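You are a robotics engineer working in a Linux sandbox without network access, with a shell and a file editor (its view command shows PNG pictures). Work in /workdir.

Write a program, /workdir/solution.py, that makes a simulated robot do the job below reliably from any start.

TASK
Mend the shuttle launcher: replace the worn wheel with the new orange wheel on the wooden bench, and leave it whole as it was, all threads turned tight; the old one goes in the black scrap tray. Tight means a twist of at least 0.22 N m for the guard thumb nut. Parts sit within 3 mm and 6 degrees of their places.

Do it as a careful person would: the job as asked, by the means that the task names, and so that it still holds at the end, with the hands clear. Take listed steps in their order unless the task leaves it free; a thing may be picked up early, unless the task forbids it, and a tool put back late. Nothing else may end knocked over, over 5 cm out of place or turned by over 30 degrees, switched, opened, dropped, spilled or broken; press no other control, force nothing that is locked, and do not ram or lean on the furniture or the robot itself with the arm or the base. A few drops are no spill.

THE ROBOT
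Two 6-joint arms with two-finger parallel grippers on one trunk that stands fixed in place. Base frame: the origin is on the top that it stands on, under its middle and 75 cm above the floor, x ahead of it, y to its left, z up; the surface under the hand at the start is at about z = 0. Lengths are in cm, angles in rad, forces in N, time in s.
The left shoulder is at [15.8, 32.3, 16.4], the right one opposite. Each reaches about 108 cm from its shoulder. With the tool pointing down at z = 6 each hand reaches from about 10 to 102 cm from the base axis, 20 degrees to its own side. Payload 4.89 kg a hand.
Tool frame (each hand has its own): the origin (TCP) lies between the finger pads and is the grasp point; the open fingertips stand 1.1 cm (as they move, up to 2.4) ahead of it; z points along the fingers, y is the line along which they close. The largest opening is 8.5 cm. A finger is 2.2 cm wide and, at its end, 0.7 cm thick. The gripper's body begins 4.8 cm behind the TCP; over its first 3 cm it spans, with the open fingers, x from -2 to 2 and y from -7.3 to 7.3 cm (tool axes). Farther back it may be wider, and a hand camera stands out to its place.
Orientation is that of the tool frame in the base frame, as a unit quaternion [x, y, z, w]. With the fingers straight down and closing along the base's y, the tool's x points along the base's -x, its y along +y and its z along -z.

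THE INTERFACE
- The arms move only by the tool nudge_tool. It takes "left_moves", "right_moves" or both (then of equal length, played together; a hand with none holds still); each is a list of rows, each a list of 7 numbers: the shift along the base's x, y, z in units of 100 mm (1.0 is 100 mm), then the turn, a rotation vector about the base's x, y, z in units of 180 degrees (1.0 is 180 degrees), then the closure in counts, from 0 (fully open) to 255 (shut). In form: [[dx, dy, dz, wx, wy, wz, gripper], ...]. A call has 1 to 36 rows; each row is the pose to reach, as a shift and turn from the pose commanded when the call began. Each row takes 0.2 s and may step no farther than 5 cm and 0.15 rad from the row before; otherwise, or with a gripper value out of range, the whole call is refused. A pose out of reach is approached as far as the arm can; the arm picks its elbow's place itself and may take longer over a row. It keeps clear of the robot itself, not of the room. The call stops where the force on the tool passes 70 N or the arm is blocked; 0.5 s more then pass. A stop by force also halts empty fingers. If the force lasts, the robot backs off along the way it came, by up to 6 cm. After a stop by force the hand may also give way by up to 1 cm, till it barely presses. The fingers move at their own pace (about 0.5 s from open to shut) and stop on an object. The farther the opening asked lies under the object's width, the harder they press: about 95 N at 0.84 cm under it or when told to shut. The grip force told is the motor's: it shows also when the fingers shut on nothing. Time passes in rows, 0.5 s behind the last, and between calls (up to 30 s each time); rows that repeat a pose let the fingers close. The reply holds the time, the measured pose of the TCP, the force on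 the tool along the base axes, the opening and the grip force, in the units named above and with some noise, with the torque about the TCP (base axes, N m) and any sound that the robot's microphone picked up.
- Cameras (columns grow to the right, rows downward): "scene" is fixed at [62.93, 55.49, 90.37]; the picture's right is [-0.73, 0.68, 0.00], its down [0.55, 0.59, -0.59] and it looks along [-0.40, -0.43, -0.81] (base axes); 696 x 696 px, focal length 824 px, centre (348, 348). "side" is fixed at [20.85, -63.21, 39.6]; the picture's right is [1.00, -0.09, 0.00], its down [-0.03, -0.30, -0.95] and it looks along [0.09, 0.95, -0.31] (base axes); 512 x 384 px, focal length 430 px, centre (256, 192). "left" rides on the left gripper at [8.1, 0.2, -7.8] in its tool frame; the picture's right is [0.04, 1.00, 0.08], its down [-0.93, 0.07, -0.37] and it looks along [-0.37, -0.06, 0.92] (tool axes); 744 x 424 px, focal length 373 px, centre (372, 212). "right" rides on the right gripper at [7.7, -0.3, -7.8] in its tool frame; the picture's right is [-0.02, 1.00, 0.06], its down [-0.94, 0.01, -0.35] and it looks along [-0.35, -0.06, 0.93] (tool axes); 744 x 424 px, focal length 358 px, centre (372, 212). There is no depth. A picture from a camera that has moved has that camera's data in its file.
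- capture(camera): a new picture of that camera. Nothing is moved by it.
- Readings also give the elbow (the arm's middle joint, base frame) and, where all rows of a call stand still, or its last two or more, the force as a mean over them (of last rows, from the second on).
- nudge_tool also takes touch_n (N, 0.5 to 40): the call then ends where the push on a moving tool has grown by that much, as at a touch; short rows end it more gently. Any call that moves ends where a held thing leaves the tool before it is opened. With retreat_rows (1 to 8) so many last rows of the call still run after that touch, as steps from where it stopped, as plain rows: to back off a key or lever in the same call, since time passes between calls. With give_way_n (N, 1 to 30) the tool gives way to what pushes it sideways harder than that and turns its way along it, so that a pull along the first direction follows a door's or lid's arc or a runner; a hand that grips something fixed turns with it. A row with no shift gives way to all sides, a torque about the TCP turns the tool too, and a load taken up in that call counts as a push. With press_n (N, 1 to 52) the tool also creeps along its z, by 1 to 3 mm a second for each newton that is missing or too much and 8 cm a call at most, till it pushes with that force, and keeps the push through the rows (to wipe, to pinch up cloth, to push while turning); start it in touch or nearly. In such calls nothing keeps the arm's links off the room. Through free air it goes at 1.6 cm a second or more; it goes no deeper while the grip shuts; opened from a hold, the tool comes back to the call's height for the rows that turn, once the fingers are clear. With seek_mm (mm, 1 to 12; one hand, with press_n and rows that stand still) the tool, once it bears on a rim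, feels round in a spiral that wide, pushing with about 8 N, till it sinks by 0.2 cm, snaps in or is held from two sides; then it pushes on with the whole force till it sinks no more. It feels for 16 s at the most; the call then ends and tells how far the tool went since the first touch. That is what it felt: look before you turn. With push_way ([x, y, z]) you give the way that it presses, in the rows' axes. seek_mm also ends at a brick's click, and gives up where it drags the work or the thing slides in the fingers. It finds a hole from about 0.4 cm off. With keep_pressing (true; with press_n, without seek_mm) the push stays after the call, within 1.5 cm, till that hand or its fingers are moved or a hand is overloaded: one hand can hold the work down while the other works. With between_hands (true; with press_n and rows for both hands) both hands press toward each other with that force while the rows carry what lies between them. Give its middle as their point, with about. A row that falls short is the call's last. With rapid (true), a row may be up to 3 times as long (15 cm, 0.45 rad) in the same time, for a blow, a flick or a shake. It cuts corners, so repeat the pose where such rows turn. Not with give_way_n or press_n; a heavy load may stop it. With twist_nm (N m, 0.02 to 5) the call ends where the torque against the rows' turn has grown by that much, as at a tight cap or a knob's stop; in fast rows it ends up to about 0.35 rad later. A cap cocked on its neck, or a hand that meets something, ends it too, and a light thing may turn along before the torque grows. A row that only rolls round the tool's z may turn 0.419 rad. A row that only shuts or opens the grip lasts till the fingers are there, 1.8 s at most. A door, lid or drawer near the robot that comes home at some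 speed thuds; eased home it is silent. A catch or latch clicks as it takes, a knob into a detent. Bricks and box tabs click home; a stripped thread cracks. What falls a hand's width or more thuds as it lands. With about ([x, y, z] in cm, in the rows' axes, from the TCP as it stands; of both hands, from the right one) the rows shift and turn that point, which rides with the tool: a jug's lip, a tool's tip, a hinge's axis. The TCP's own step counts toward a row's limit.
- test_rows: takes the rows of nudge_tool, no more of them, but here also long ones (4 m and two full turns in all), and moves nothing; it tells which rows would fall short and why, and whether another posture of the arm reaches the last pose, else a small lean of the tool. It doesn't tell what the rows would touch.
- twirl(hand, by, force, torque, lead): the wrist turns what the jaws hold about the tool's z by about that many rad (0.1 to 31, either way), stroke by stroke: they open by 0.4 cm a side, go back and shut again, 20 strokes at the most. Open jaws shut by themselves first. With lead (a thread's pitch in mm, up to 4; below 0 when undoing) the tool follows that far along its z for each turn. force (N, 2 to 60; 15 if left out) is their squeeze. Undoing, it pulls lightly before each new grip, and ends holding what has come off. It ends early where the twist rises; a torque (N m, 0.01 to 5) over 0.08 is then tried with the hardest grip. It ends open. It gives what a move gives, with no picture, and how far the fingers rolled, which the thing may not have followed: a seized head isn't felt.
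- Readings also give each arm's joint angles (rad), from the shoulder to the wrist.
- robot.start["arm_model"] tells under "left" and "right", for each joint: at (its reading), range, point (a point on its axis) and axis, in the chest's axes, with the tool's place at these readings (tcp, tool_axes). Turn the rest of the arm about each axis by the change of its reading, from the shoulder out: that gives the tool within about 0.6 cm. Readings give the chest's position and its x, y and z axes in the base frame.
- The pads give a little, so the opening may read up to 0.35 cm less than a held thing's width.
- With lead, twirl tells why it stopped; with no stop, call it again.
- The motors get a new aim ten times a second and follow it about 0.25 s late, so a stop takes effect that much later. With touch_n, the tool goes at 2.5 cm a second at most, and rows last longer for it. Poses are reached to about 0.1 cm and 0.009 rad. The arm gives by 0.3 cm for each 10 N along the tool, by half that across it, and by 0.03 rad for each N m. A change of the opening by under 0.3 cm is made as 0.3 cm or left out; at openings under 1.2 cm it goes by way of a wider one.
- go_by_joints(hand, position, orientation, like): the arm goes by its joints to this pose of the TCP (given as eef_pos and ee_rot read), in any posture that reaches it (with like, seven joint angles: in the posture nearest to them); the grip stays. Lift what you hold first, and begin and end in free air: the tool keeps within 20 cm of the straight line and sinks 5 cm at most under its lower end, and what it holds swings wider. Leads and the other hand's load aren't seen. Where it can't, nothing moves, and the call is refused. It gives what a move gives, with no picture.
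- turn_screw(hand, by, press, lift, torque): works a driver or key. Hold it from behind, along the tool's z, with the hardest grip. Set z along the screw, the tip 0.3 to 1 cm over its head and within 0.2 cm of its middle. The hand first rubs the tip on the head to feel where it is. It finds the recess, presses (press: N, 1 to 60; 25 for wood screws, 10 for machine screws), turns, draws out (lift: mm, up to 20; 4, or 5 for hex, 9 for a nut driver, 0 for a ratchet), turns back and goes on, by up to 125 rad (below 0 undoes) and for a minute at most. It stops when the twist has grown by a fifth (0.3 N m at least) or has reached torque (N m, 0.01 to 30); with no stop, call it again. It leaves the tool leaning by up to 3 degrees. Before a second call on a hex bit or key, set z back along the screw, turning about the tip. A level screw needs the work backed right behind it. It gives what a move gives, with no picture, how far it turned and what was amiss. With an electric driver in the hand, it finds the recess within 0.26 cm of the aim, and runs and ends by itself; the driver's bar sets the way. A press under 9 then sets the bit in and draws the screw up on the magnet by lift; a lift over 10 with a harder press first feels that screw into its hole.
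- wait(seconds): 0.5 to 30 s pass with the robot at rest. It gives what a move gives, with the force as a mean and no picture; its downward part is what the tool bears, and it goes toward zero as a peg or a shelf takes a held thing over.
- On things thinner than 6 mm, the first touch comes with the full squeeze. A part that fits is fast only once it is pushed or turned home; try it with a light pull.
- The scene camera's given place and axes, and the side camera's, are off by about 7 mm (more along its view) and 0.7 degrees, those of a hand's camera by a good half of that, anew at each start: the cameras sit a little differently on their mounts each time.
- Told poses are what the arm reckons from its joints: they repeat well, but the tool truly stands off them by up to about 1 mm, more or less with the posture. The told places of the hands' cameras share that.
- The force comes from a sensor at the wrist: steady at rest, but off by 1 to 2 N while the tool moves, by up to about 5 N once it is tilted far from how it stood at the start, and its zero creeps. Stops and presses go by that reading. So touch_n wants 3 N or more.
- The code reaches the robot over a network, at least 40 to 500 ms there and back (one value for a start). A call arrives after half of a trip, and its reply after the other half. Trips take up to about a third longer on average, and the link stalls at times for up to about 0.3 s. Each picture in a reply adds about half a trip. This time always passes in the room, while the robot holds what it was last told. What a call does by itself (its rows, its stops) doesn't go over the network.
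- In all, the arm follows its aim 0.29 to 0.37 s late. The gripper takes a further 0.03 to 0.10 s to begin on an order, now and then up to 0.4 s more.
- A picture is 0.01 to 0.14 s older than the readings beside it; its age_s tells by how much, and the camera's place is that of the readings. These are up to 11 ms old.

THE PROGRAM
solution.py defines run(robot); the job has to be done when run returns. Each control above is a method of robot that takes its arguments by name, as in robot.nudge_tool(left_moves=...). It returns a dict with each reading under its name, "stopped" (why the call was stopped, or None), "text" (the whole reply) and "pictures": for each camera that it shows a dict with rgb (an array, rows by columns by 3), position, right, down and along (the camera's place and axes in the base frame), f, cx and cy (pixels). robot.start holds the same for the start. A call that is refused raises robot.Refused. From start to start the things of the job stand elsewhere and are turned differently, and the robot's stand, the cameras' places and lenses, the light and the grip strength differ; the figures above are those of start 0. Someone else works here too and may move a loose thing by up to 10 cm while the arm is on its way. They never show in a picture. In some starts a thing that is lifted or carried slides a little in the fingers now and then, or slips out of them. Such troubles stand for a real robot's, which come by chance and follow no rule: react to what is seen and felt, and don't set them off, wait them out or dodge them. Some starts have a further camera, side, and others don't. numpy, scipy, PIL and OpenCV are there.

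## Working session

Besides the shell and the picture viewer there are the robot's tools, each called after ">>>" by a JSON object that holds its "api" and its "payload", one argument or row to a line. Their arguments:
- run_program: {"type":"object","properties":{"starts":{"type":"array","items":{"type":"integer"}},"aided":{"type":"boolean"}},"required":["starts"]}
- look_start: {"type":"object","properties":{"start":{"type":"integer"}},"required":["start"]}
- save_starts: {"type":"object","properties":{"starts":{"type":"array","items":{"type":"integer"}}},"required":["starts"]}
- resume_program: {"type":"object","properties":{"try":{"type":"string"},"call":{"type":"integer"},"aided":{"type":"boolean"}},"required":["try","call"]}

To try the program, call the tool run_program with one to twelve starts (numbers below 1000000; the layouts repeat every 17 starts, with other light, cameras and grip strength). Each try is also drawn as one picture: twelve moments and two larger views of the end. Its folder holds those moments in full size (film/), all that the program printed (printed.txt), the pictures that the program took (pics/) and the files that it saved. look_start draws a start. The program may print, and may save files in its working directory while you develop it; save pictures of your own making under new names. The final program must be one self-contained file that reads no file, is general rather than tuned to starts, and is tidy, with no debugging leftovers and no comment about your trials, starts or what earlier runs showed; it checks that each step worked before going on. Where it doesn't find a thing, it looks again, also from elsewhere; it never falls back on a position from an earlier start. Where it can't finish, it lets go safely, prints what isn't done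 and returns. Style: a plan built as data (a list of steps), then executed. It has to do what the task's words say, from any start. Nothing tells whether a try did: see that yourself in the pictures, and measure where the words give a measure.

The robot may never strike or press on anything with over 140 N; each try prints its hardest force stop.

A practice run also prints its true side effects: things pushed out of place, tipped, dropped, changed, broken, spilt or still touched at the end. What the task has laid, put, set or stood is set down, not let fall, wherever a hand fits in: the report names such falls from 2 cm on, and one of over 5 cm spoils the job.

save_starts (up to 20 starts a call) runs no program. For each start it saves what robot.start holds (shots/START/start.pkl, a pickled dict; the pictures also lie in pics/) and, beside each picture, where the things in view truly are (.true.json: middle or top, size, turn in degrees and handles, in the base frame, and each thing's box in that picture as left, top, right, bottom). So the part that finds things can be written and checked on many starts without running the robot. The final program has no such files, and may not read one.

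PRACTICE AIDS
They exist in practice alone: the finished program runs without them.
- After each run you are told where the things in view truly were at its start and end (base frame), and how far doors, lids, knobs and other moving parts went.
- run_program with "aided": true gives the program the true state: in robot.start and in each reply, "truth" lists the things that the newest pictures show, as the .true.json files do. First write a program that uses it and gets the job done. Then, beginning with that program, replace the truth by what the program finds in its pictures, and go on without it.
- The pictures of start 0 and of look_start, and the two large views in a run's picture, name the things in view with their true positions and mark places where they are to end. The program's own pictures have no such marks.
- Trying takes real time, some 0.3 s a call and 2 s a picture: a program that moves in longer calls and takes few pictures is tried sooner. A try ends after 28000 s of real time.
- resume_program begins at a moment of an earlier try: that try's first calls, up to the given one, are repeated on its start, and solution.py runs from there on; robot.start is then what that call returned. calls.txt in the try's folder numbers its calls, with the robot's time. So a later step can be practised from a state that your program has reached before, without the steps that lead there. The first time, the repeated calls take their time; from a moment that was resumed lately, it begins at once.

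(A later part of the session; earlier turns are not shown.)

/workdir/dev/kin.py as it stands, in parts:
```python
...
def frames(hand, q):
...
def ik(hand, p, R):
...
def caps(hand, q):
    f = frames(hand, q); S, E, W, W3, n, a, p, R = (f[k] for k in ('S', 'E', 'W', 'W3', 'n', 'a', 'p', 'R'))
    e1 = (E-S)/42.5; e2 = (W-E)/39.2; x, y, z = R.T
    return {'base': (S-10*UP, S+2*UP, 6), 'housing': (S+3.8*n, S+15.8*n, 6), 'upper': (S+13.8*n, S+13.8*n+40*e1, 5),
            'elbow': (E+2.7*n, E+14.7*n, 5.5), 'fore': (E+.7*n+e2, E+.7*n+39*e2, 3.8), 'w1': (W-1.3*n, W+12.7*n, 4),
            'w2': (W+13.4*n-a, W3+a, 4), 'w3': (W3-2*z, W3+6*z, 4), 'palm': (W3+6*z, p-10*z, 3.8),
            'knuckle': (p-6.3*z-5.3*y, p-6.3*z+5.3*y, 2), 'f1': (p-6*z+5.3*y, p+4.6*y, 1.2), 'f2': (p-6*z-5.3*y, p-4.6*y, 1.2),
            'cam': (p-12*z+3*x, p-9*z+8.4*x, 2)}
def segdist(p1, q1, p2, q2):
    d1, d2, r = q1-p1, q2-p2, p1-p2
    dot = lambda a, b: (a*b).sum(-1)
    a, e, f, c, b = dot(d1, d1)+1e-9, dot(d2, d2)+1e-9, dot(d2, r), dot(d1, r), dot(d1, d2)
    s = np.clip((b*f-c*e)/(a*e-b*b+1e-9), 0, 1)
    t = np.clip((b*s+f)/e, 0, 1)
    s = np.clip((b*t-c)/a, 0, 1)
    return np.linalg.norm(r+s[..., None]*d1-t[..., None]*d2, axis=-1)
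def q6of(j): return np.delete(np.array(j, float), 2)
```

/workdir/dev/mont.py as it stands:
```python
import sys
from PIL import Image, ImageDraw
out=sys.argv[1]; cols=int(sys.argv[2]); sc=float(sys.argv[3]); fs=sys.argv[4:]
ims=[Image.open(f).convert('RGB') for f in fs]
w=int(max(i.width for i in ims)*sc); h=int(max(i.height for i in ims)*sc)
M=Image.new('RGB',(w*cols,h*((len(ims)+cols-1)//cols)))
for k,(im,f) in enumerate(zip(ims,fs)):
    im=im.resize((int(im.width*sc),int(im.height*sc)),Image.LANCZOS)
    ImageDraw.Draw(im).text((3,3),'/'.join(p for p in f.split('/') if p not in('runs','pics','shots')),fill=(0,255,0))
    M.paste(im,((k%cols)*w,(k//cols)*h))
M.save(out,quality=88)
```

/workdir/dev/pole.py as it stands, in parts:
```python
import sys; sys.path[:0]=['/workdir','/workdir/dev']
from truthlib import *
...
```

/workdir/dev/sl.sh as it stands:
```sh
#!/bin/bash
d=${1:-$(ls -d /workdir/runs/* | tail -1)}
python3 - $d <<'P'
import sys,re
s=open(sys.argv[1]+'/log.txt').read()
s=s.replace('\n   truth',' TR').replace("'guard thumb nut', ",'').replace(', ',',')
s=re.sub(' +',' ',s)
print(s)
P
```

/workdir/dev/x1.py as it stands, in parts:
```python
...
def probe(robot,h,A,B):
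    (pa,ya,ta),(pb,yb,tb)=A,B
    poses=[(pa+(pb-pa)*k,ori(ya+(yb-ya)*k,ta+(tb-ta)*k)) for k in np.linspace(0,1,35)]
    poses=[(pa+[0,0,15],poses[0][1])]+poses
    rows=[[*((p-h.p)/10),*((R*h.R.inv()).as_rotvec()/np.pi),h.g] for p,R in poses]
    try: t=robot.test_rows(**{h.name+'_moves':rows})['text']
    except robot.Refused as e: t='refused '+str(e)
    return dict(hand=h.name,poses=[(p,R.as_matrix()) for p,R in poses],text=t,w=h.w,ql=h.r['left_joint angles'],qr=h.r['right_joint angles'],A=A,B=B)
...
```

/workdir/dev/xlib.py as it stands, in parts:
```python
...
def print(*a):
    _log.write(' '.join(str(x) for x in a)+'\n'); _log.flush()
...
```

```bash
cd /workdir; dev/sl.sh | cut -c1-300; cat > dev/an.py <<'E'
import sys,pickle,re,glob,collections; sys.path[:0]=['/workdir','/workdir/dev']
from kin import *
D=pickle.load(open(sorted(glob.glob('/workdir/runs/*/probe.pkl'))[0],'rb'))
C=collections.Counter(); B=collections.defaultdict(list)
pole={'pole':(np.array([0,0,11.]),np.array([-19,0,79.]),2),'foot':(np.array([0,0,0.]),np.array([0,0,6.]),5),'plate':(np.array([-9,0,11.]),np.array([4.5,0,11.]),3)}
order=['base','housing','upper','elbow','fore','w1','w2','w3','palm','knuckle','f1','f2','cam']
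def dists(d,k):
    h=d['hand']; q=ik(h,*d['poses'][k])
    if q is None: return None,None
    A=caps(h,q); o='left' if h=='right' else 'right'
    O={'o_'+k:v for k,v in caps(o,q6of(d['ql' if o=='left' else 'qr'])).items()}|pole
    r={}
    for a,(p1,q1,r1) in A.items():
        T=dict(O) if a!='base' else {}
        if order.index(a)>=5: T|={b:A[b] for b in order[:3]}
        if order.index(a)>=8: T|={b:A[b] for b in order[3:5]}
        if a=='fore': T|={b:A[b] for b in order[:2]}
        for b,(p2,q2,r2) in T.items(): r[a,b]=float(segdist(p1,q1,p2,q2))-r1-r2
    return q,r
if __name__=='__main__':
  OK=collections.defaultdict(lambda:99)
  for d in D:
    m=re.search(r'\(row (\d+): ([^;]*);',d['text'])
    C[d['hand'],m and m[2]]+=1
    k=int(m[1])-1 if m else 36
    if k<2: continue
    q,r=dists(d,k-1)
    if r:
        for p,v in r.items(): OK[p]=min(OK[p],v)
    if m and 'meet' in m[2]:
        q,r=dists(d,k)
        if r is None: continue
        p=min(r,key=r.get); B[d['hand'],m[2][19:],p].append(r[p])
  print(C)
  for k in sorted(B): print(k,len(B[k]),np.round(np.percentile(B[k],[0,25,50,75,100]),1),'min ok',round(OK[k[2]],1))
E
python3 dev/an.py
```

```text
byj t=3.6/2 p=[16.66 23.81 67.21] q6=0.351 F=[-0.4,-0.3,0.3] T=[0.02,-0.08,-0.01] w=8.52 gf=0.0 
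[0.351,-0.3,0.0,0.799,0.501,1.571,0.351]
byj t=6.7/4 p=[42.64 50.85 43.26] q6=-0.602 F=[0.2,-0.2,0.7] T=[0.04,0.02,-0.02] w=8.52 gf=0.0 
[-0.602,-0.298,0.0,1.599,1.297,1.567,-0.602]
mv t=8.0/5 p=[42.64 50.81 43.29] q6=-0.6 F=[0.07,-0.37,0.41] T=[0.05,-0.01,-0.01] w=8.52 gf=0.0 
mv t=238.1/198 p=[42.64 50.81 43.29] q6=-0.6 F=[0.27,-0.29,0.44] T=[0.03,0.05,-0.02] w=4.52 gf=0.2 
byj t=468.9/393 p=[16.65 23.85 67.22] q6=0.353 F=[0.7,-0.7,0.2] T=[0.1,0.09,-0.01] w=4.52 gf=0.0 
[0.353,-0.302,0.0,0.803,0.504,1.573,0.353]
mv t=470.2/394 p=[38.55 4.74 36.31] q6=0.724 F=[-0.71,0.43,-0.18] T=[-0.05,-0.08,0.0] w=8.52 gf=0.0 
mv t=701.3/604 p=[38.55 4.74 36.31] q6=0.724 F=[-0.73,0.57,-0.57] T=[-0.06,-0.09,0.01] w=4.52 gf=0.0 

Counter({('left', "the arm would meet the robot's body"): 543, ('right', None): 403, ('left', None): 378, ('right', 'the arm would meet the other arm'): 294, ('right', 'joint 3 at its end (1 is at the shoulder)'): 183, ('right', "the arm would meet the robot's body"): 112, ('left', 'joint 6 at its end (1 is at the shoulder)'): 49, ('left', 'the arm would meet the other arm'): 29, ('right', 'joint 6 at its end (1 is at the shoulder)'): 6, ('right', 'the arm is stretched'): 2, ('left', "the arm can't take that pose from this posture"): 1})
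('left', 'the other arm', ('elbow', 'o_cam')) 6 [1.1 1.2 1.4 1.6 2. ] min ok 0.6
('left', 'the other arm', ('elbow', 'o_f1')) 2 [1.9 2.2 2.4 2.7 2.9] min ok 3.0
('left', 'the other arm', ('elbow', 'o_knuckle')) 1 [2. 2. 2. 2. 2.] min ok 2.4
('left', 'the other arm', ('w2', 'o_knuckle')) 1 [0.6 0.6 0.6 0.6 0.6] min ok 0.6
('left', "the robot's body", ('cam', 'housing')) 91 [-0.9  0.6  0.9  1.4  3.2] min ok -0.5
('left', "the robot's body", ('elbow', 'o_cam')) 6 [0.6 2.3 2.6 3.1 3.3] min ok 0.6
('left', "the robot's body", ('elbow', 'pole')) 99 [-0.5  0.3  0.8  1.4  3.7] min ok 0.1
('left', "the robot's body", ('f1', 'housing')) 63 [-0.1  1.1  1.8  2.2  3.1] min ok 0.7
('left', "the robot's body", ('f2', 'base')) 2 [0.3 1.3 2.3 3.2 4.2] min ok 0.9
('left', "the robot's body", ('f2', 'housing')) 57 [-0.5  1.1  1.7  2.1  3.1] min ok 0.1
('left', "the robot's body", ('knuckle', 'base')) 3 [1.5 1.8 2.1 2.2 2.4] min ok 1.9
('left', "the robot's body", ('knuckle', 'housing')) 108 [0.1 1.7 2.2 2.8 4.2] min ok 0.8
('left', "the robot's body", ('palm', 'housing')) 1 [4.5 4.5 4.5 4.5 4.5] min ok 3.8
('left', "the robot's body", ('upper', 'pole')) 1 [1.9 1.9 1.9 1.9 1.9] min ok 2.5
('left', "the robot's body", ('w1', 'base')) 63 [3.1 3.3 3.4 3.5 3.7] min ok 3.4
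('left', "the robot's body", ('w2', 'upper')) 3 [3.3 3.3 3.3 3.4 3.5] min ok 3.6
('right', 'the other arm', ('cam', 'o_base')) 10 [-0.1  0.4  0.5  1.2  1.7] min ok 0.2
('right', 'the other arm', ('cam', 'o_housing')) 40 [-0.6  0.5  0.9  1.4  2.7] min ok -0.1
('right', 'the other arm', ('cam', 'o_upper')) 9 [-1.5  0.7  0.9  1.5  1.9] min ok -0.9
('right', 'the other arm', ('f1', 'o_base')) 7 [-0.7  1.1  1.4  1.7  2. ] min ok -0.3
('right', 'the other arm', ('f1', 'o_housing')) 36 [0.2 0.8 1.5 2.  3.8] min ok 0.2
('right', 'the other arm', ('f2', 'o_base')) 4 [0.3 0.5 1.3 2.2 3.2] min ok 0.7
('right', 'the other arm', ('f2', 'o_housing')) 21 [-0.4  1.   1.3  1.8  2.3] min ok -0.0
('right', 'the other arm', ('knuckle', 'o_base')) 16 [0.2 0.6 1.5 1.9 2.6] min ok 0.6
('right', 'the other arm', ('knuckle', 'o_housing')) 53 [-0.2  1.2  1.8  2.1  3.5] min ok 0.1
('right', 'the other arm', ('knuckle', 'o_upper')) 2 [1.  1.1 1.3 1.4 1.5] min ok 1.5
('right', 'the other arm', ('palm', 'o_base')) 3 [3.6 3.6 3.6 3.6 3.7] min ok 2.4
('right', 'the other arm', ('palm', 'o_housing')) 18 [2.3 3.  3.4 3.8 4.1] min ok 1.7
('right', 'the other arm', ('w2', 'plate')) 1 [2.4 2.4 2.4 2.4 2.4] min ok 2.4
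('right', 'the other arm', ('w2', 'pole')) 1 [1.1 1.1 1.1 1.1 1.1] min ok -0.2
('right', 'the other arm', ('w3', 'o_housing')) 2 [1.7 1.8 1.9 2.1 2.2] min ok 1.5
('right', 'the other arm', ('w3', 'o_upper')) 3 [-0.5 -0.5 -0.5  0.3  1.2] min ok -0.1
('right', "the robot's body", ('cam', 'foot')) 1 [-0.4 -0.4 -0.4 -0.4 -0.4] min ok -0.3
('right', "the robot's body", ('cam', 'o_base')) 2 [1.9 2.5 3.1 3.7 4.3] min ok 0.2
('right', "the robot's body", ('cam', 'o_housing')) 2 [2.1 2.2 2.2 2.3 2.4] min ok -0.1
('right', "the robot's body", ('cam', 'plate')) 2 [-3.6 -3.  -2.3 -1.7 -1. ] min ok -3.6
('right', "the robot's body", ('cam', 'pole')) 10 [-1.8 -1.1 -1.  -0.9 -0.2] min ok -1.3
('right', "the robot's body", ('elbow', 'pole')) 1 [3.3 3.3 3.3 3.3 3.3] min ok 0.1
('right', "the robot's body", ('f1', 'foot')) 1 [-0.8 -0.8 -0.8 -0.8 -0.8] min ok -2.2
('right', "the robot's body", ('f1', 'plate')) 7 [-4.  -3.2 -2.8 -0.7  0.4] min ok -3.9
('right', "the robot's body", ('f1', 'pole')) 4 [0.1 0.3 0.4 0.4 0.5] min ok -0.0
('right', "the robot's body", ('f2', 'housing')) 1 [2.1 2.1 2.1 2.1 2.1] min ok 0.1
('right', "the robot's body", ('f2', 'o_base')) 1 [4. 4. 4. 4. 4.] min ok 0.7
('right', "the robot's body", ('f2', 'plate')) 7 [-3.8 -2.4 -1.9 -0.2  0.7] min ok -3.9
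('right', "the robot's body", ('f2', 'pole')) 1 [-1.9 -1.9 -1.9 -1.9 -1.9] min ok -1.5
('right', "the robot's body", ('knuckle', 'o_base')) 3 [2.2 2.3 2.3 2.5 2.7] min ok 0.6
('right', "the robot's body", ('knuckle', 'o_housing')) 2 [1.3 1.6 1.9 2.2 2.6] min ok 0.1
('right', "the robot's body", ('knuckle', 'plate')) 8 [-2.9 -2.6 -2.2 -0.7 -0.3] min ok -2.8
('right', "the robot's body", ('knuckle', 'pole')) 3 [-0.8 -0.8 -0.7 -0.7 -0.7] min ok -0.6
('right', "the robot's body", ('palm', 'pole')) 3 [-0.4 -0.3 -0.2  0.5  1.3] min ok 0.1
('right', "the robot's body", ('w1', 'base')) 6 [3.3 3.3 3.4 3.5 4. ] min ok 3.4
('right', "the robot's body", ('w2', 'pole')) 17 [-0.6 -0.4 -0.1  0.3  1.4] min ok -0.2
('right', "the robot's body", ('w2', 'upper')) 1 [3.4 3.4 3.4 3.4 3.4] min ok 3.6
('right', "the robot's body", ('w3', 'pole')) 1 [0.3 0.3 0.3 0.3 0.3] min ok 0.1
```

```bash
cd /workdir && cat > dev/xlib.py <<'E'
import numpy as np, time, os, pickle
from scipy.spatial.transform import Rotation as Rot
np.set_printoptions(precision=2,suppress=True,linewidth=200)
R0=Rot.from_quat([0,1,0,0])
def ori(yaw,tilt=0): return Rot.from_euler('z',yaw,degrees=True)*R0*Rot.from_euler('y',tilt,degrees=True)
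T0=time.time()
_log=open('log.txt','w')
def print(*a):
    _log.write(' '.join(str(x) for x in a)+'\n'); _log.flush()
STD=('clock','left_','right_','chest','left joints','right joints')
def extra(r): return ' | '.join(l for l in r['text'].split('\n') if not l.startswith(STD)).replace("the force on the tool changed by as much as was asked; the commanded pose now lies on the row's line, as far along as the tool got","TOUCH")
class H:
    def __init__(s,robot,name):
        s.robot,s.name=robot,name; s.r=robot.start; s.g=s.cnt(s.w) if s.r[name+'_finger_force']<3 else s.cnt(s.w-0.45)
        s.sync()
    def sync(s): s.cp,s.cR=s.p,s.R
    def cnt(s,w): return float(np.clip(255*(1-w/8.5),0,255))
    p=property(lambda s:np.array(s.r[s.name+'_eef_pos']))
    R=property(lambda s:Rot.from_quat(s.r[s.name+'_ee_rot']))
    w=property(lambda s:s.r[s.name+'_gripper_width'])
    q6=property(lambda s:s.r[s.name+'_joint angles'][6])
    F=property(lambda s:np.array(s.r.get(s.name+'_mean force',s.r[s.name+'_contact_force'])))
    def log(s,tag,r):
        s.r=r; n=s.name
        if tag or extra(r): print(f"{tag} t={r['clock']}/{time.time()-T0:.0f} p={s.p} q6={s.q6} F={s.F} T={r[n+'_wrist_torque']} w={s.w} gf={r[n+'_finger_force']} {extra(r)}")
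        return r
    def send(s,d,a,n,hold,tag,**kw):
        rows=[[*(d*k/n/10),*(a*k/n/np.pi),s.g] for k in list(range(1,n+1))+[n]*hold]
        r=s.log(tag,s.robot.nudge_tool(**{s.name+'_moves':rows},**kw))
        s.cp=s.cp+d; s.cR=Rot.from_rotvec(a)*s.cR
        if r['stopped'] or 'press_n' in kw or 'give_way_n' in kw: s.sync()
        return r
    def move(s,p=None,R=None,w=None,step=4,astep=0.14,hold=0,tag='',d=None,**kw):
        d=np.array(d,float) if d is not None else np.zeros(3) if p is None else np.array(p)-s.cp
        a=np.zeros(3) if R is None else (R*s.cR.inv()).as_rotvec()
        if w is not None: s.g=s.cnt(w)
        n=int(min(36-hold,max(1,np.ceil(np.linalg.norm(d)/step),np.ceil(np.linalg.norm(a)/astep))))
        return s.send(d,a,n,hold,tag,**kw)
    def z(s,z,**kw): return s.move(d=(0,0,z-s.cp[2]),**kw)
    def turn(s,ang,dz=0,step=0.41,tag='',hold=0,**kw): return s.send(np.array([0,0,dz]),np.array([0,0,ang]),int(np.ceil(abs(ang)/step)),hold,tag,**kw)
    def twirl(s,**kw): return s.log(f'twirl {kw}',s.robot.twirl(hand=s.name,**kw))
    def cap(s,cam=None):
        r=s.robot.capture(camera=cam or s.name); s.truth=r.get('truth'); return r['pictures'][cam or s.name]
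    def tr(s,*names):
        print('   truth',[(t['name'],t['centre'],t['yaw'],t['tilt'],t['foot_top_z']) for t in s.r['truth'] if t['name'] in names and np.hypot(*(np.array(t['centre'])-s.p)[:2])<6])
    def byj(s,q):
        f=frames(s.name,np.array(q))
        s.log('byj',s.robot.go_by_joints(hand=s.name,position=list(f['p']),orientation=list(Rot.from_matrix(f['R']).as_quat()),like=list(np.insert(q,2,0)))); s.sync()
E
cat > dev/x1.py <<'E'
def run(robot):
    L=H(robot,'left'); h=H(robot,'right'); N='guard thumb nut'
    L.byj([0.35,-0.3,0.8,0.5,1.571,0.35])
    for c,spot in (((27.13,-1.8),(14,-1)),((28.17,25.8),(14,7))):
        h.move((*c,20),R=ori(0),w=4.2); h.cap(); h.z(13.5)
        for k in range(9):
            h.turn(h.q6-2.95)
            h.move(w=2.55)
            if k==0:
                for j in range(4): h.turn(0.02,hold=1,tag='break'); h.tr(N)
            h.turn(5.8,0.115)
            if k>=5:
                h.move(d=(0,0,0.3),hold=2,tag=f'pull{k}'); h.tr(N)
                if h.F[2]>-3: break
                h.move(d=(0,0,-0.3))
            h.move(w=3.9)
        h.z(17); h.turn(h.q6-0.8); h.cap()
        h.move((*spot,17),R=ori(90)); h.z(3.6); h.z(2,touch_n=4,step=0.15,tag='set'); h.tr(N)
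        h.move(w=4.2); h.z(8); h.cap(); h.z(20)
    h.move((27.65,12,20),R=ori(88),w=3.5); h.cap()
    h.z(13.6); h.move(w=0,tag='guard'); h.cap()
    h.z(17,step=0.5,hold=2,tag='lift'); h.tr('wheel guard'); h.cap()
    h.move((40,12,17)); h.z(4.5); h.z(2.5,touch_n=4,step=0.15,tag='set'); h.tr('wheel guard')
    h.move(w=3.5); h.z(18); h.cap()
    h.move((27.9,17.8,16),R=ori(0),w=4); h.cap()
    h.move(R=ori(-90,30)); h.cap(); h.cap('side'); h.cap('scene')
    h.move(hold=1,tag='end'); h.tr('spindle cap','wheel flange','worn wheel')
E
cat dev/xlib.py dev/kin.py dev/x1.py > solution.py
```

```text
(no output)
```

>>> {"api": "run_program", "payload": {
  "starts": [0],
  "aided": true
}}

```text
start 0: the program ran to its end; ended at 200 s after 115 calls; force stops 0; side effects: none; picture: runs/010_start0/film.png
truly, at the start (base frame, cm): wheel guard middle [27.6, 12.0, 11.6], turned -92.0 degrees; orange wheel middle [21.5, -10.5, 1.8], turned 129.0 degrees; wheel flange middle [27.9, 17.8, 7.4], turned -92.0 degrees; orange wheel middle [27.4, 6.2, 5.1], turned -92.0 degrees; wheel flange middle [27.4, 6.2, 7.4], turned -92.0 degrees; guard thumb nut middle [28.2, 25.8, 11.7], turned -92.0 degrees; guard thumb nut middle [27.1, -1.8, 11.7], turned -92.0 degrees; worn wheel middle [27.9, 17.8, 5.1], turned -92.0 degrees; black scrap tray top [26.1, 37.2, 0.4], turned -90.0 degrees; leaflet middle [60.3, 20.2, 12.5], turned -79.0 degrees; light switch rocker middle [78.5, 60.1, 44.3], turned to 7.0 degrees (shut -7.0, open 7.0); scrap tray middle [26.1, 37.2, 1.4], turned -90.0 degrees; thread spool middle [28.1, -23.6, 2.6], turned 106.0 degrees; spool cap middle [35.5, -26.4, 0.8], turned 80.0 degrees
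truly, at the end (base frame, cm): wheel guard middle [39.9, 12.0, 1.4], turned -92.0 degrees; orange wheel middle [21.5, -10.5, 1.8], turned 129.0 degrees; wheel flange middle [27.9, 17.8, 7.4], turned -92.0 degrees; orange wheel middle [27.4, 6.2, 5.1], turned -92.0 degrees; wheel flange middle [27.4, 6.2, 7.4], turned -92.0 degrees; spindle cap middle [27.9, 17.8, 8.7], turned -92.0 degrees; guard thumb nut middle [14.0, 6.9, 0.8], turned -56.0 degrees; spindle cap middle [27.4, 6.2, 8.7], turned -92.0 degrees; guard thumb nut middle [14.0, -1.0, 0.8], turned -40.0 degrees; worn wheel middle [27.9, 17.8, 5.1], turned -92.0 degrees; black scrap tray top [26.1, 37.2, 0.4], turned -90.0 degrees; scrap tray middle [26.1, 37.2, 1.4], turned -90.0 degrees; leaflet middle [60.3, 20.2, 12.5], turned -79.0 degrees; thread spool middle [28.1, -23.6, 2.6], turned 106.0 degrees
truly, parts that move: light switch rocker turns from -7 (shut) to 7 (open) degrees: 7 at the start, 7 to 7 on the way, 7 at the end
```

```bash
cd /workdir; dev/sl.sh | cut -c1-300; d=$(ls -d runs/* | tail -1); tail -1 $d/calls.txt; python3 dev/mont.py v/a.jpg 2 1 $(ls $d/pics/*right.png | tail -7) $(ls $d/pics/*side.png | tail -1)
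```

```text
byj t=2.1/2 p=[16.62 23.87 67.21] q6=0.349 F=[ 0.6 0. -0.7] T=[0.01,0.1,0.0] w=8.51 gf=0.0 
break t=8.9/8 p=[27.16 -1.77 13.53] q6=2.932 F=[0.3 0.1 0.4] T=[0.02,0.0,-0.08] w=3.04 gf=36.8 TR [([27.1,-1.8,11.7],-91.0,0,[10.9,12.5])]
break t=9.9/10 p=[27.15 -1.77 13.53] q6=2.911 F=[0.4 0.3 0.1] T=[0.08,-0.03,-0.02] w=3.04 gf=37.1 TR [([27.1,-1.8,11.7],-90.0,0,[10.9,12.5])]
break t=11.0/12 p=[27.15 -1.77 13.53] q6=2.892 F=[ 0.6 -1. 0.6] T=[0.09,0.11,-0.09] w=3.04 gf=37.0 TR [([27.1,-1.8,11.7],-89.0,0,[10.9,12.5])]
break t=12.0/14 p=[27.15 -1.77 13.53] q6=2.875 F=[-0.1 0.7 -0.3] T=[-0.12,-0.17,-0.01] w=3.04 gf=37.2 TR [([27.1,-1.8,11.7],-88.0,0,[10.9,12.5])]
pull5 t=64.2/62 p=[27.15 -1.77 14.21] q6=-2.854 F=[ 1.47 0.61 -8.12] T=[0.09,0.04,0.01] w=2.99 gf=29.5 TR [([27.1,-1.8,12.4],107.0,0,[11.6,13.2])]
pull6 t=75.7/71 p=[27.12 -1.79 14.56] q6=-2.847 F=[-0.12 -0.17 -0.46] T=[0.01,-0.06,0.01] w=2.99 gf=36.4 TR [([27.1,-1.8,12.8],79.0,0,[12.0,13.6])]
set t=86.2/82 p=[14.01 -1. 2.51] q6=-0.52 F=[-0.1 -0.1 0.6] T=[-0.02,-0.02,0.05] w=2.99 gf=36.6 stopped in row 10 (right hand): TOUCH TR [([14.0,-1.0,0.8],-40.0,0,[0.0,1.5])]
break t=97.7/92 p=[28.21 25.82 13.56] q6=2.932 F=[-1. -1.1 2.2] T=[0.04,0.17,-0.06] w=2.97 gf=36.5 TR [([28.2,25.8,11.7],-91.0,0,[10.9,12.5])]
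break t=98.8/94 p=[28.21 25.82 13.56] q6=2.911 F=[1.1 1.1 0. ] T=[-0.19,-0.13,-0.02] w=2.97 gf=36.0 TR [([28.2,25.8,11.7],-90.0,0,[10.9,12.5])]
break t=99.8/96 p=[28.21 25.82 13.56] q6=2.896 F=[0.3 0.2 0.2] T=[0.14,0.19,-0.02] w=2.97 gf=35.7 TR [([28.2,25.8,11.7],-89.0,0,[10.9,12.5])]
break t=100.9/97 p=[28.21 25.82 13.56] q6=2.873 F=[-0.5 0.6 0.1] T=[-0.15,-0.05,-0.02] w=2.97 gf=36.1 TR [([28.2,25.8,11.7],-88.0,0,[10.9,12.5])]
pull5 t=152.8/144 p=[28.15 25.79 14.2 ] q6=-2.843 F=[ 0.57 1.12 -7.55] T=[-0.01,-0.03,0.03] w=3.04 gf=37.4 TR [([28.2,25.8,12.4],106.0,0,[11.6,13.2])]
pull6 t=164.3/154 p=[28.17 25.77 14.54] q6=-2.852 F=[ 0.04 0. -0.25] T=[-0.01,0.02,0.01] w=3.04 gf=36.8 TR [([28.2,25.8,12.8],79.0,0,[12.0,13.6])]
set t=174.3/164 p=[14.02 6.99 2.49] q6=-0.436 F=[0.1 0.5 0.5] T=[-0.08,0.02,0.02] w=3.04 gf=36.1 stopped in row 9 (right hand): TOUCH TR [([14.0,6.9,0.8],-56.0,0,[0.0,1.5])]
guard t=181.6/170 p=[27.62 11.98 13.62] q6=-0.581 F=[-0.07 -0.23 1.05] T=[0.08,0.09,0.02] w=1.65 gf=94.6 
lift t=184.2/173 p=[27.64 11.96 17. ] q6=-0.581 F=[-0.1 0.07 -2.3 ] T=[-0.04,-0.02,0.02] w=1.65 gf=94.8 TR [('wheel guard',[27.6,12.0,14.9],-92.0,0,[13.5,16.4])]
set t=189.8/180 p=[39.96 12. 3.52] q6=-0.742 F=[ 0. 0.1 -1.3] T=[0.0,-0.03,0.0] w=1.65 gf=94.6 stopped in row 10 (right hand): TOUCH TR [('wheel guard',[39.9,12.0,1.5],-92.0,0,[0.0,2.9])]
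end t=199.8/189 p=[27.86 17.82 15.98] q6=2.524 F=[-0.74 0.59 -1.27] T=[-0.04,-0.1,-0.02] w=4.05 gf=0.1 TR [('wheel flange',[27.9,17.8,7.4],-92.0,0,[6.9,7.8]),('spindle cap',[27.9,17.8,8.7],-92.0,0,[7.8,9.5]),('worn wheel',[27.9,17.8,5.1],-92.0,0,[3.3,6.9])]

115 199.8 s nudge_tool
```

View /workdir/v/a.jpg

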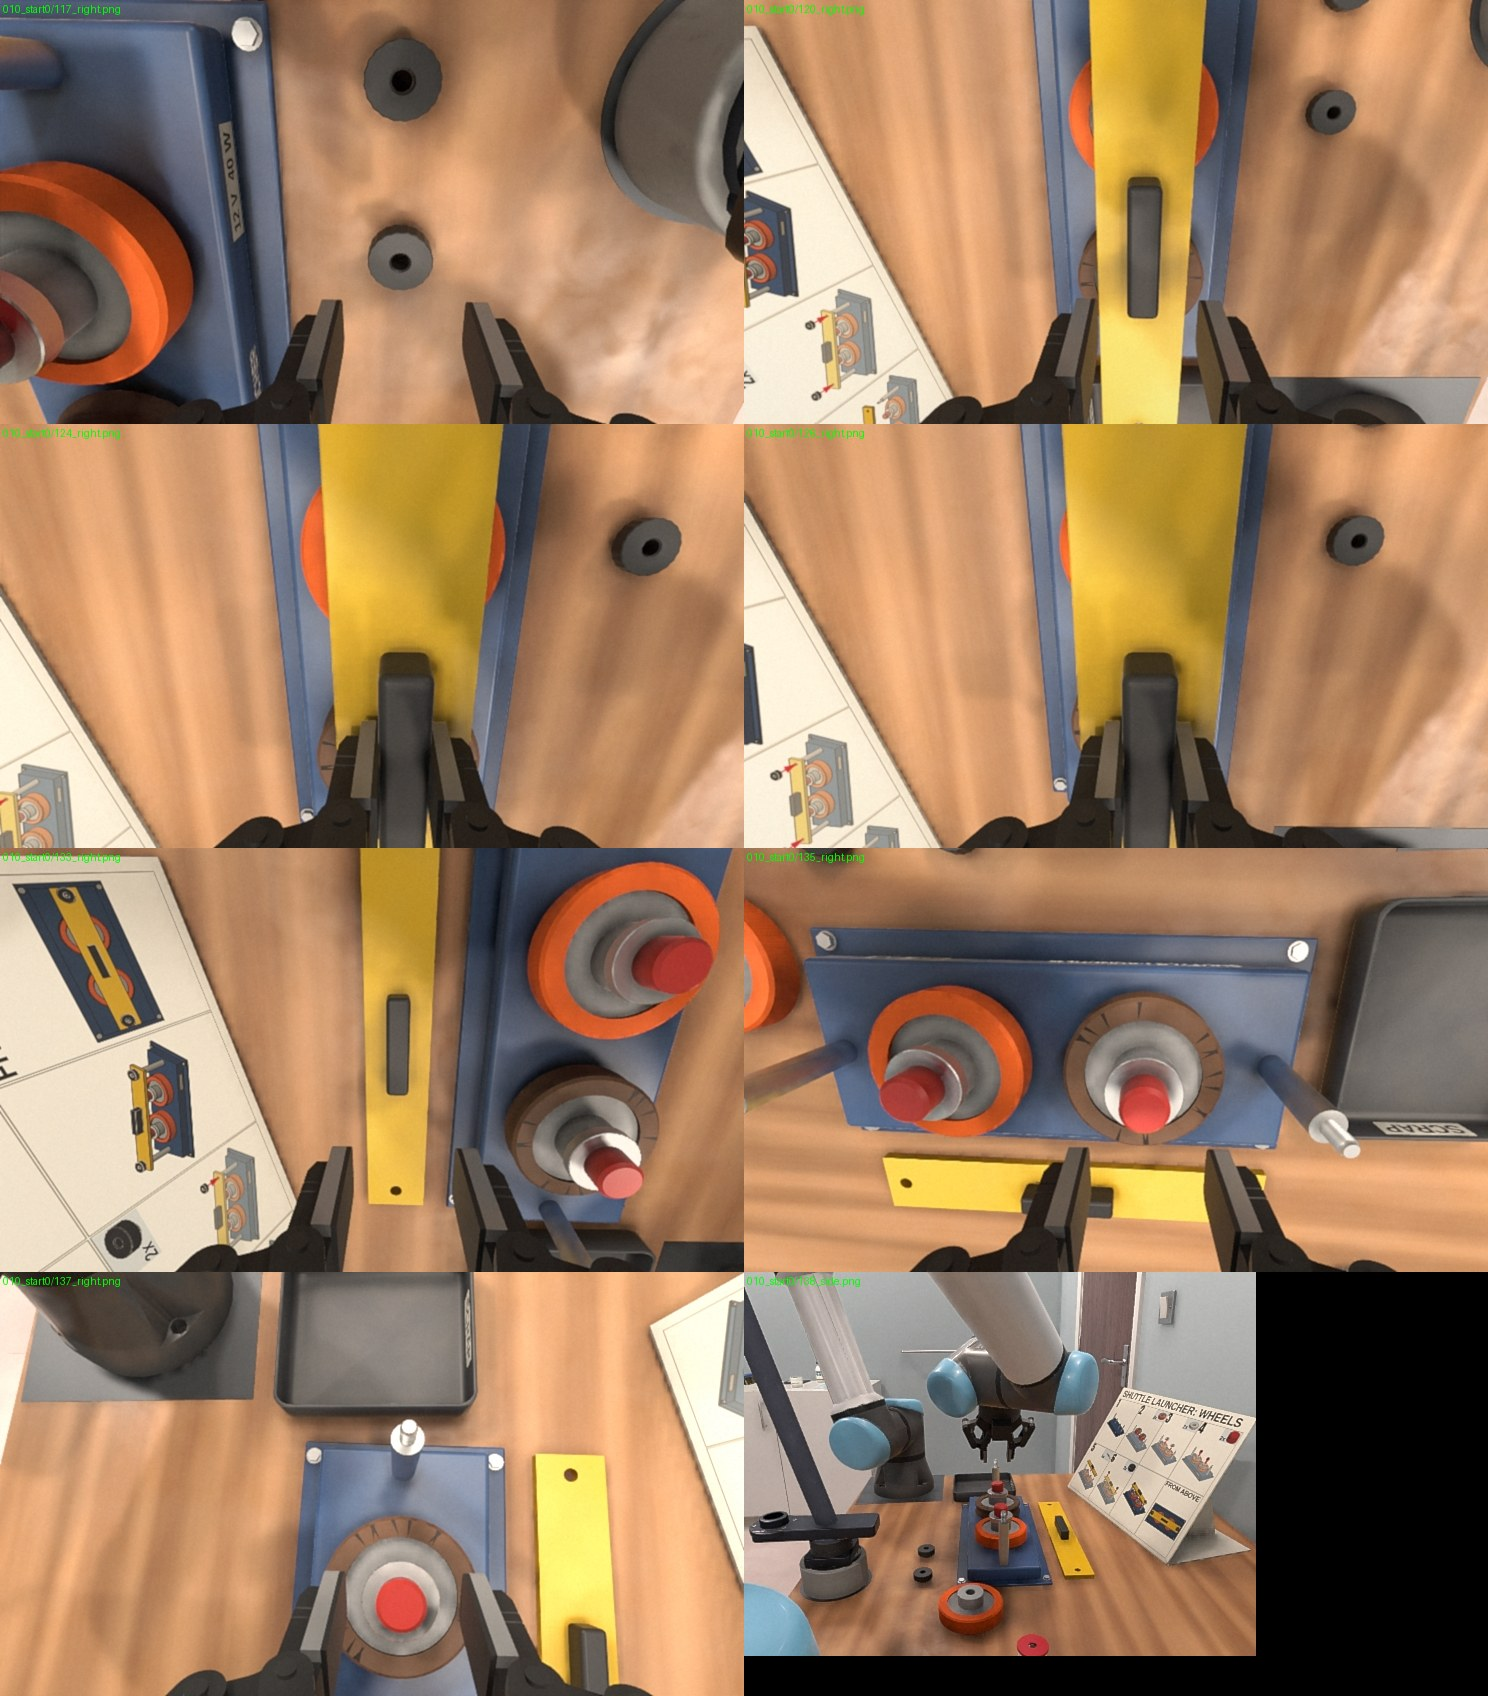

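```bash
cd /workdir && cat > dev/x1.py <<'E'
def run(robot):
    h=H(robot,'right'); C,Fl,W='spindle cap','wheel flange','worn wheel'
    c=(27.87,17.8)
    h.move((*c,13),hold=2,tag='free')
    h.z(10.6); h.move(w=0,hold=2,tag='capgrip'); h.cap()
    for k in range(8):
        h.move(d=(0,0,0.25),hold=2,tag='pull'); h.tr(C)
    h.z(16); h.cap()
    h.move((13,13,16)); h.z(3.6); h.z(2,touch_n=4,step=0.15,tag='set'); h.tr(C); h.move(w=5.3); h.z(9); h.cap(); h.z(16)
    h.move((*c,16)); h.cap(); h.z(9.4); h.move(w=3.5,hold=2,tag='flgrip'); h.cap()
    h.z(12,step=0.5,hold=2,tag='lift'); h.tr(Fl); h.z(16); h.cap()
    h.move((35,-11,16)); h.z(3.6); h.z(2,touch_n=4,step=0.15,tag='set'); h.tr(Fl); h.move(w=5.3); h.z(9); h.cap(); h.z(16)
    h.move((*c,16)); h.cap(); h.z(9); h.z(7,touch_n=4,step=0.15,tag='web'); h.move(d=(0,0,0.3)); h.move(w=0,hold=2,tag='hubgrip'); h.cap()
    h.z(15,step=0.7,hold=2,tag='lift'); h.tr(W); h.z(19); h.cap()
    h.move(R=ori(0,0)); h.move(d=(6,0,0)); h.cap(); h.move(hold=1,tag='end'); h.tr(W)
E
cat dev/xlib.py dev/kin.py dev/x1.py > solution.py
```

```text
(no output)
```

>>> {"api": "resume_program", "payload": {
  "try": "010_start0",
  "call": 115,
  "aided": true
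}}

```text
start 0: the program ran to its end; ended at 259 s after 50 calls; force stops 0; side effects: launcher worn is still touched; picture: runs/011_start0/film.png
truly, at the start (base frame, cm): wheel guard middle [27.6, 12.0, 11.6], turned -92.0 degrees; orange wheel middle [21.5, -10.5, 1.8], turned 129.0 degrees; wheel flange middle [27.9, 17.8, 7.4], turned -92.0 degrees; orange wheel middle [27.4, 6.2, 5.1], turned -92.0 degrees; wheel flange middle [27.4, 6.2, 7.4], turned -92.0 degrees; guard thumb nut middle [28.2, 25.8, 11.7], turned -92.0 degrees; guard thumb nut middle [27.1, -1.8, 11.7], turned -92.0 degrees; worn wheel middle [27.9, 17.8, 5.1], turned -92.0 degrees; black scrap tray top [26.1, 37.2, 0.4], turned -90.0 degrees; leaflet middle [60.3, 20.2, 12.5], turned -79.0 degrees; light switch rocker middle [78.5, 60.1, 44.3], turned to 7.0 degrees (shut -7.0, open 7.0); scrap tray middle [26.1, 37.2, 1.4], turned -90.0 degrees; thread spool middle [28.1, -23.6, 2.6], turned 106.0 degrees; spool cap middle [35.5, -26.4, 0.8], turned 80.0 degrees
truly, at the end (base frame, cm): wheel guard middle [39.9, 12.0, 1.4], turned -92.0 degrees; orange wheel middle [21.5, -10.5, 1.8], turned 129.0 degrees; wheel flange middle [35.0, -11.0, 0.4], turned -92.0 degrees; orange wheel middle [27.4, 6.2, 5.1], turned -92.0 degrees; wheel flange middle [27.4, 6.2, 7.4], turned -92.0 degrees; spindle cap middle [13.1, 13.0, 0.9], turned -93.0 degrees; guard thumb nut middle [14.0, 6.9, 0.8], turned -56.0 degrees; spindle cap middle [27.4, 6.2, 8.7], turned -92.0 degrees; guard thumb nut middle [14.0, -1.0, 0.8], turned -40.0 degrees; worn wheel middle [35.2, 17.8, 16.7], turned -3.0 degrees; black scrap tray top [26.1, 37.2, 0.4], turned -90.0 degrees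; scrap tray middle [26.1, 37.2, 1.4], turned -90.0 degrees; leaflet middle [60.3, 20.2, 12.5], turned -79.0 degrees; thread spool middle [28.1, -23.6, 2.6], turned 106.0 degrees
truly, parts that move: light switch rocker turns from -7 (shut) to 7 (open) degrees: 7 at the start, 7 to 7 on the way, 7 at the end
```

```bash
cd /workdir; dev/sl.sh | cut -c1-300; d=$(ls -d runs/* | tail -1); tail -1 $d/calls.txt; python3 dev/mont.py v/a.jpg 3 0.9 $(ls $d/pics/*right.png | tail -12)
```

```text
free t=201.0/177 p=[27.93 17.74 13.03] q6=2.522 F=[-0.74 0.74 -1.46] T=[-0.08,-0.14,-0.02] w=4.05 gf=0.7 
capgrip t=203.5/180 p=[27.9 17.75 10.63] q6=2.52 F=[-2.31 0.54 -0.3 ] T=[-0.03,-0.18,0.0] w=2.44 gf=94.5 
pull t=204.9/182 p=[27.9 17.75 10.63] q6=2.52 F=[-1.07 0.32 -6.43] T=[-0.05,-0.19,0.01] w=2.44 gf=94.8 TR [('spindle cap',[27.9,17.8,8.7],-92.0,0,[7.8,9.6])]
pull t=206.1/183 p=[27.9 17.76 10.63] q6=2.52 F=[ -0.25 -1.62 -13.75] T=[-0.05,-0.22,0.0] w=2.44 gf=94.7 TR [('spindle cap',[27.9,17.8,8.7],-92.0,0,[7.8,9.6])]
pull t=207.4/184 p=[27.9 17.76 10.64] q6=2.522 F=[ 0.71 -1.79 -21.49] T=[-0.01,-0.21,0.0] w=2.44 gf=94.7 TR [('spindle cap',[27.9,17.8,8.7],-92.0,0,[7.8,9.6])]
pull t=208.6/185 p=[27.91 17.79 11.58] q6=2.522 F=[-0.84 0.2 -1.33] T=[0.02,-0.09,-0.04] w=2.44 gf=94.5 heard: pop TR [('spindle cap',[27.9,17.8,9.6],-93.0,0,[8.8,10.5])]
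pull t=209.9/187 p=[27.9 17.79 11.88] q6=2.522 F=[-0.57 0.41 -1.93] T=[0.09,-0.1,-0.01] w=2.44 gf=94.7 TR [('spindle cap',[27.9,17.8,9.9],-93.0,0,[9.0,10.8])]
pull t=211.1/188 p=[27.88 17.78 12.06] q6=2.522 F=[-0.56 0.56 -1.83] T=[0.03,-0.07,-0.02] w=2.44 gf=94.5 TR [('spindle cap',[27.9,17.8,10.1],-93.0,0,[9.2,11.0])]
pull t=212.4/189 p=[27.9 17.8 12.39] q6=2.522 F=[-0.74 0.64 -2.07] T=[0.05,-0.12,-0.04] w=2.44 gf=94.6 TR [('spindle cap',[27.9,17.8,10.4],-93.0,0,[9.5,11.3])]
pull t=213.6/190 p=[27.91 17.79 12.56] q6=2.522 F=[-0.95 0.45 -2.01] T=[0.04,-0.14,-0.04] w=2.44 gf=95.0 TR [('spindle cap',[27.9,17.8,10.6],-93.0,0,[9.7,11.5])]
set t=219.7/197 p=[13.1 13. 2.81] q6=2.721 F=[-0.7 0.7 -0.7] T=[-0.06,-0.11,-0.01] w=2.44 gf=94.9 stopped in row 8 (right hand): TOUCH TR [('spindle cap',[13.1,13.0,0.9],-93.0,0,[0.0,1.7])]
flgrip t=227.0/204 p=[27.84 17.78 9.4 ] q6=2.524 F=[ 0.8 0.38 -0.59] T=[-0.03,-0.13,-0.02] w=4.07 gf=45.6 
lift t=229.4/207 p=[27.8 17.74 11.96] q6=2.522 F=[-0.7 0.58 -1.92] T=[0.03,-0.1,-0.04] w=4.07 gf=45.6 TR [('wheel flange',[27.8,17.8,9.9],-92.0,0,[9.5,10.3])]
set t=236.7/215 p=[ 34.99 -11.02 2.49] q6=1.772 F=[-0.6 0.2 -1. ] T=[0.01,-0.13,-0.04] w=4.07 gf=44.7 stopped in row 10 (right hand): TOUCH TR [('wheel flange',[35.0,-11.0,0.5],-92.0,0,[0.0,0.9])]
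web t=246.9/223 p=[27.84 17.8 7.51] q6=2.524 F=[-0.6 0.8 -0.5] T=[-0.07,-0.14,-0.03] w=5.37 gf=0.0 stopped in row 13 (right hand): TOUCH
hubgrip t=249.2/225 p=[27.86 17.77 7.82] q6=2.524 F=[-0.79 0.54 -1.44] T=[-0.01,-0.15,-0.03] w=3.67 gf=93.5 
lift t=252.5/229 p=[27.85 17.82 14.98] q6=2.524 F=[-0.7 0.46 -3.49] T=[0.08,-0.1,-0.02] w=3.67 gf=93.5 TR [('worn wheel',[27.8,17.8,12.3],-92.0,0,[10.4,14.1])]
end t=258.7/237 p=[33.86 17.81 19.03] q6=0.934 F=[-0.31 0.31 -1.35] T=[-0.04,-0.01,-0.01] w=3.67 gf=93.8 TR [('worn wheel',[35.2,17.8,16.7],-3.0,30,[12.6,20.7])]

165 258.7 s nudge_tool
```

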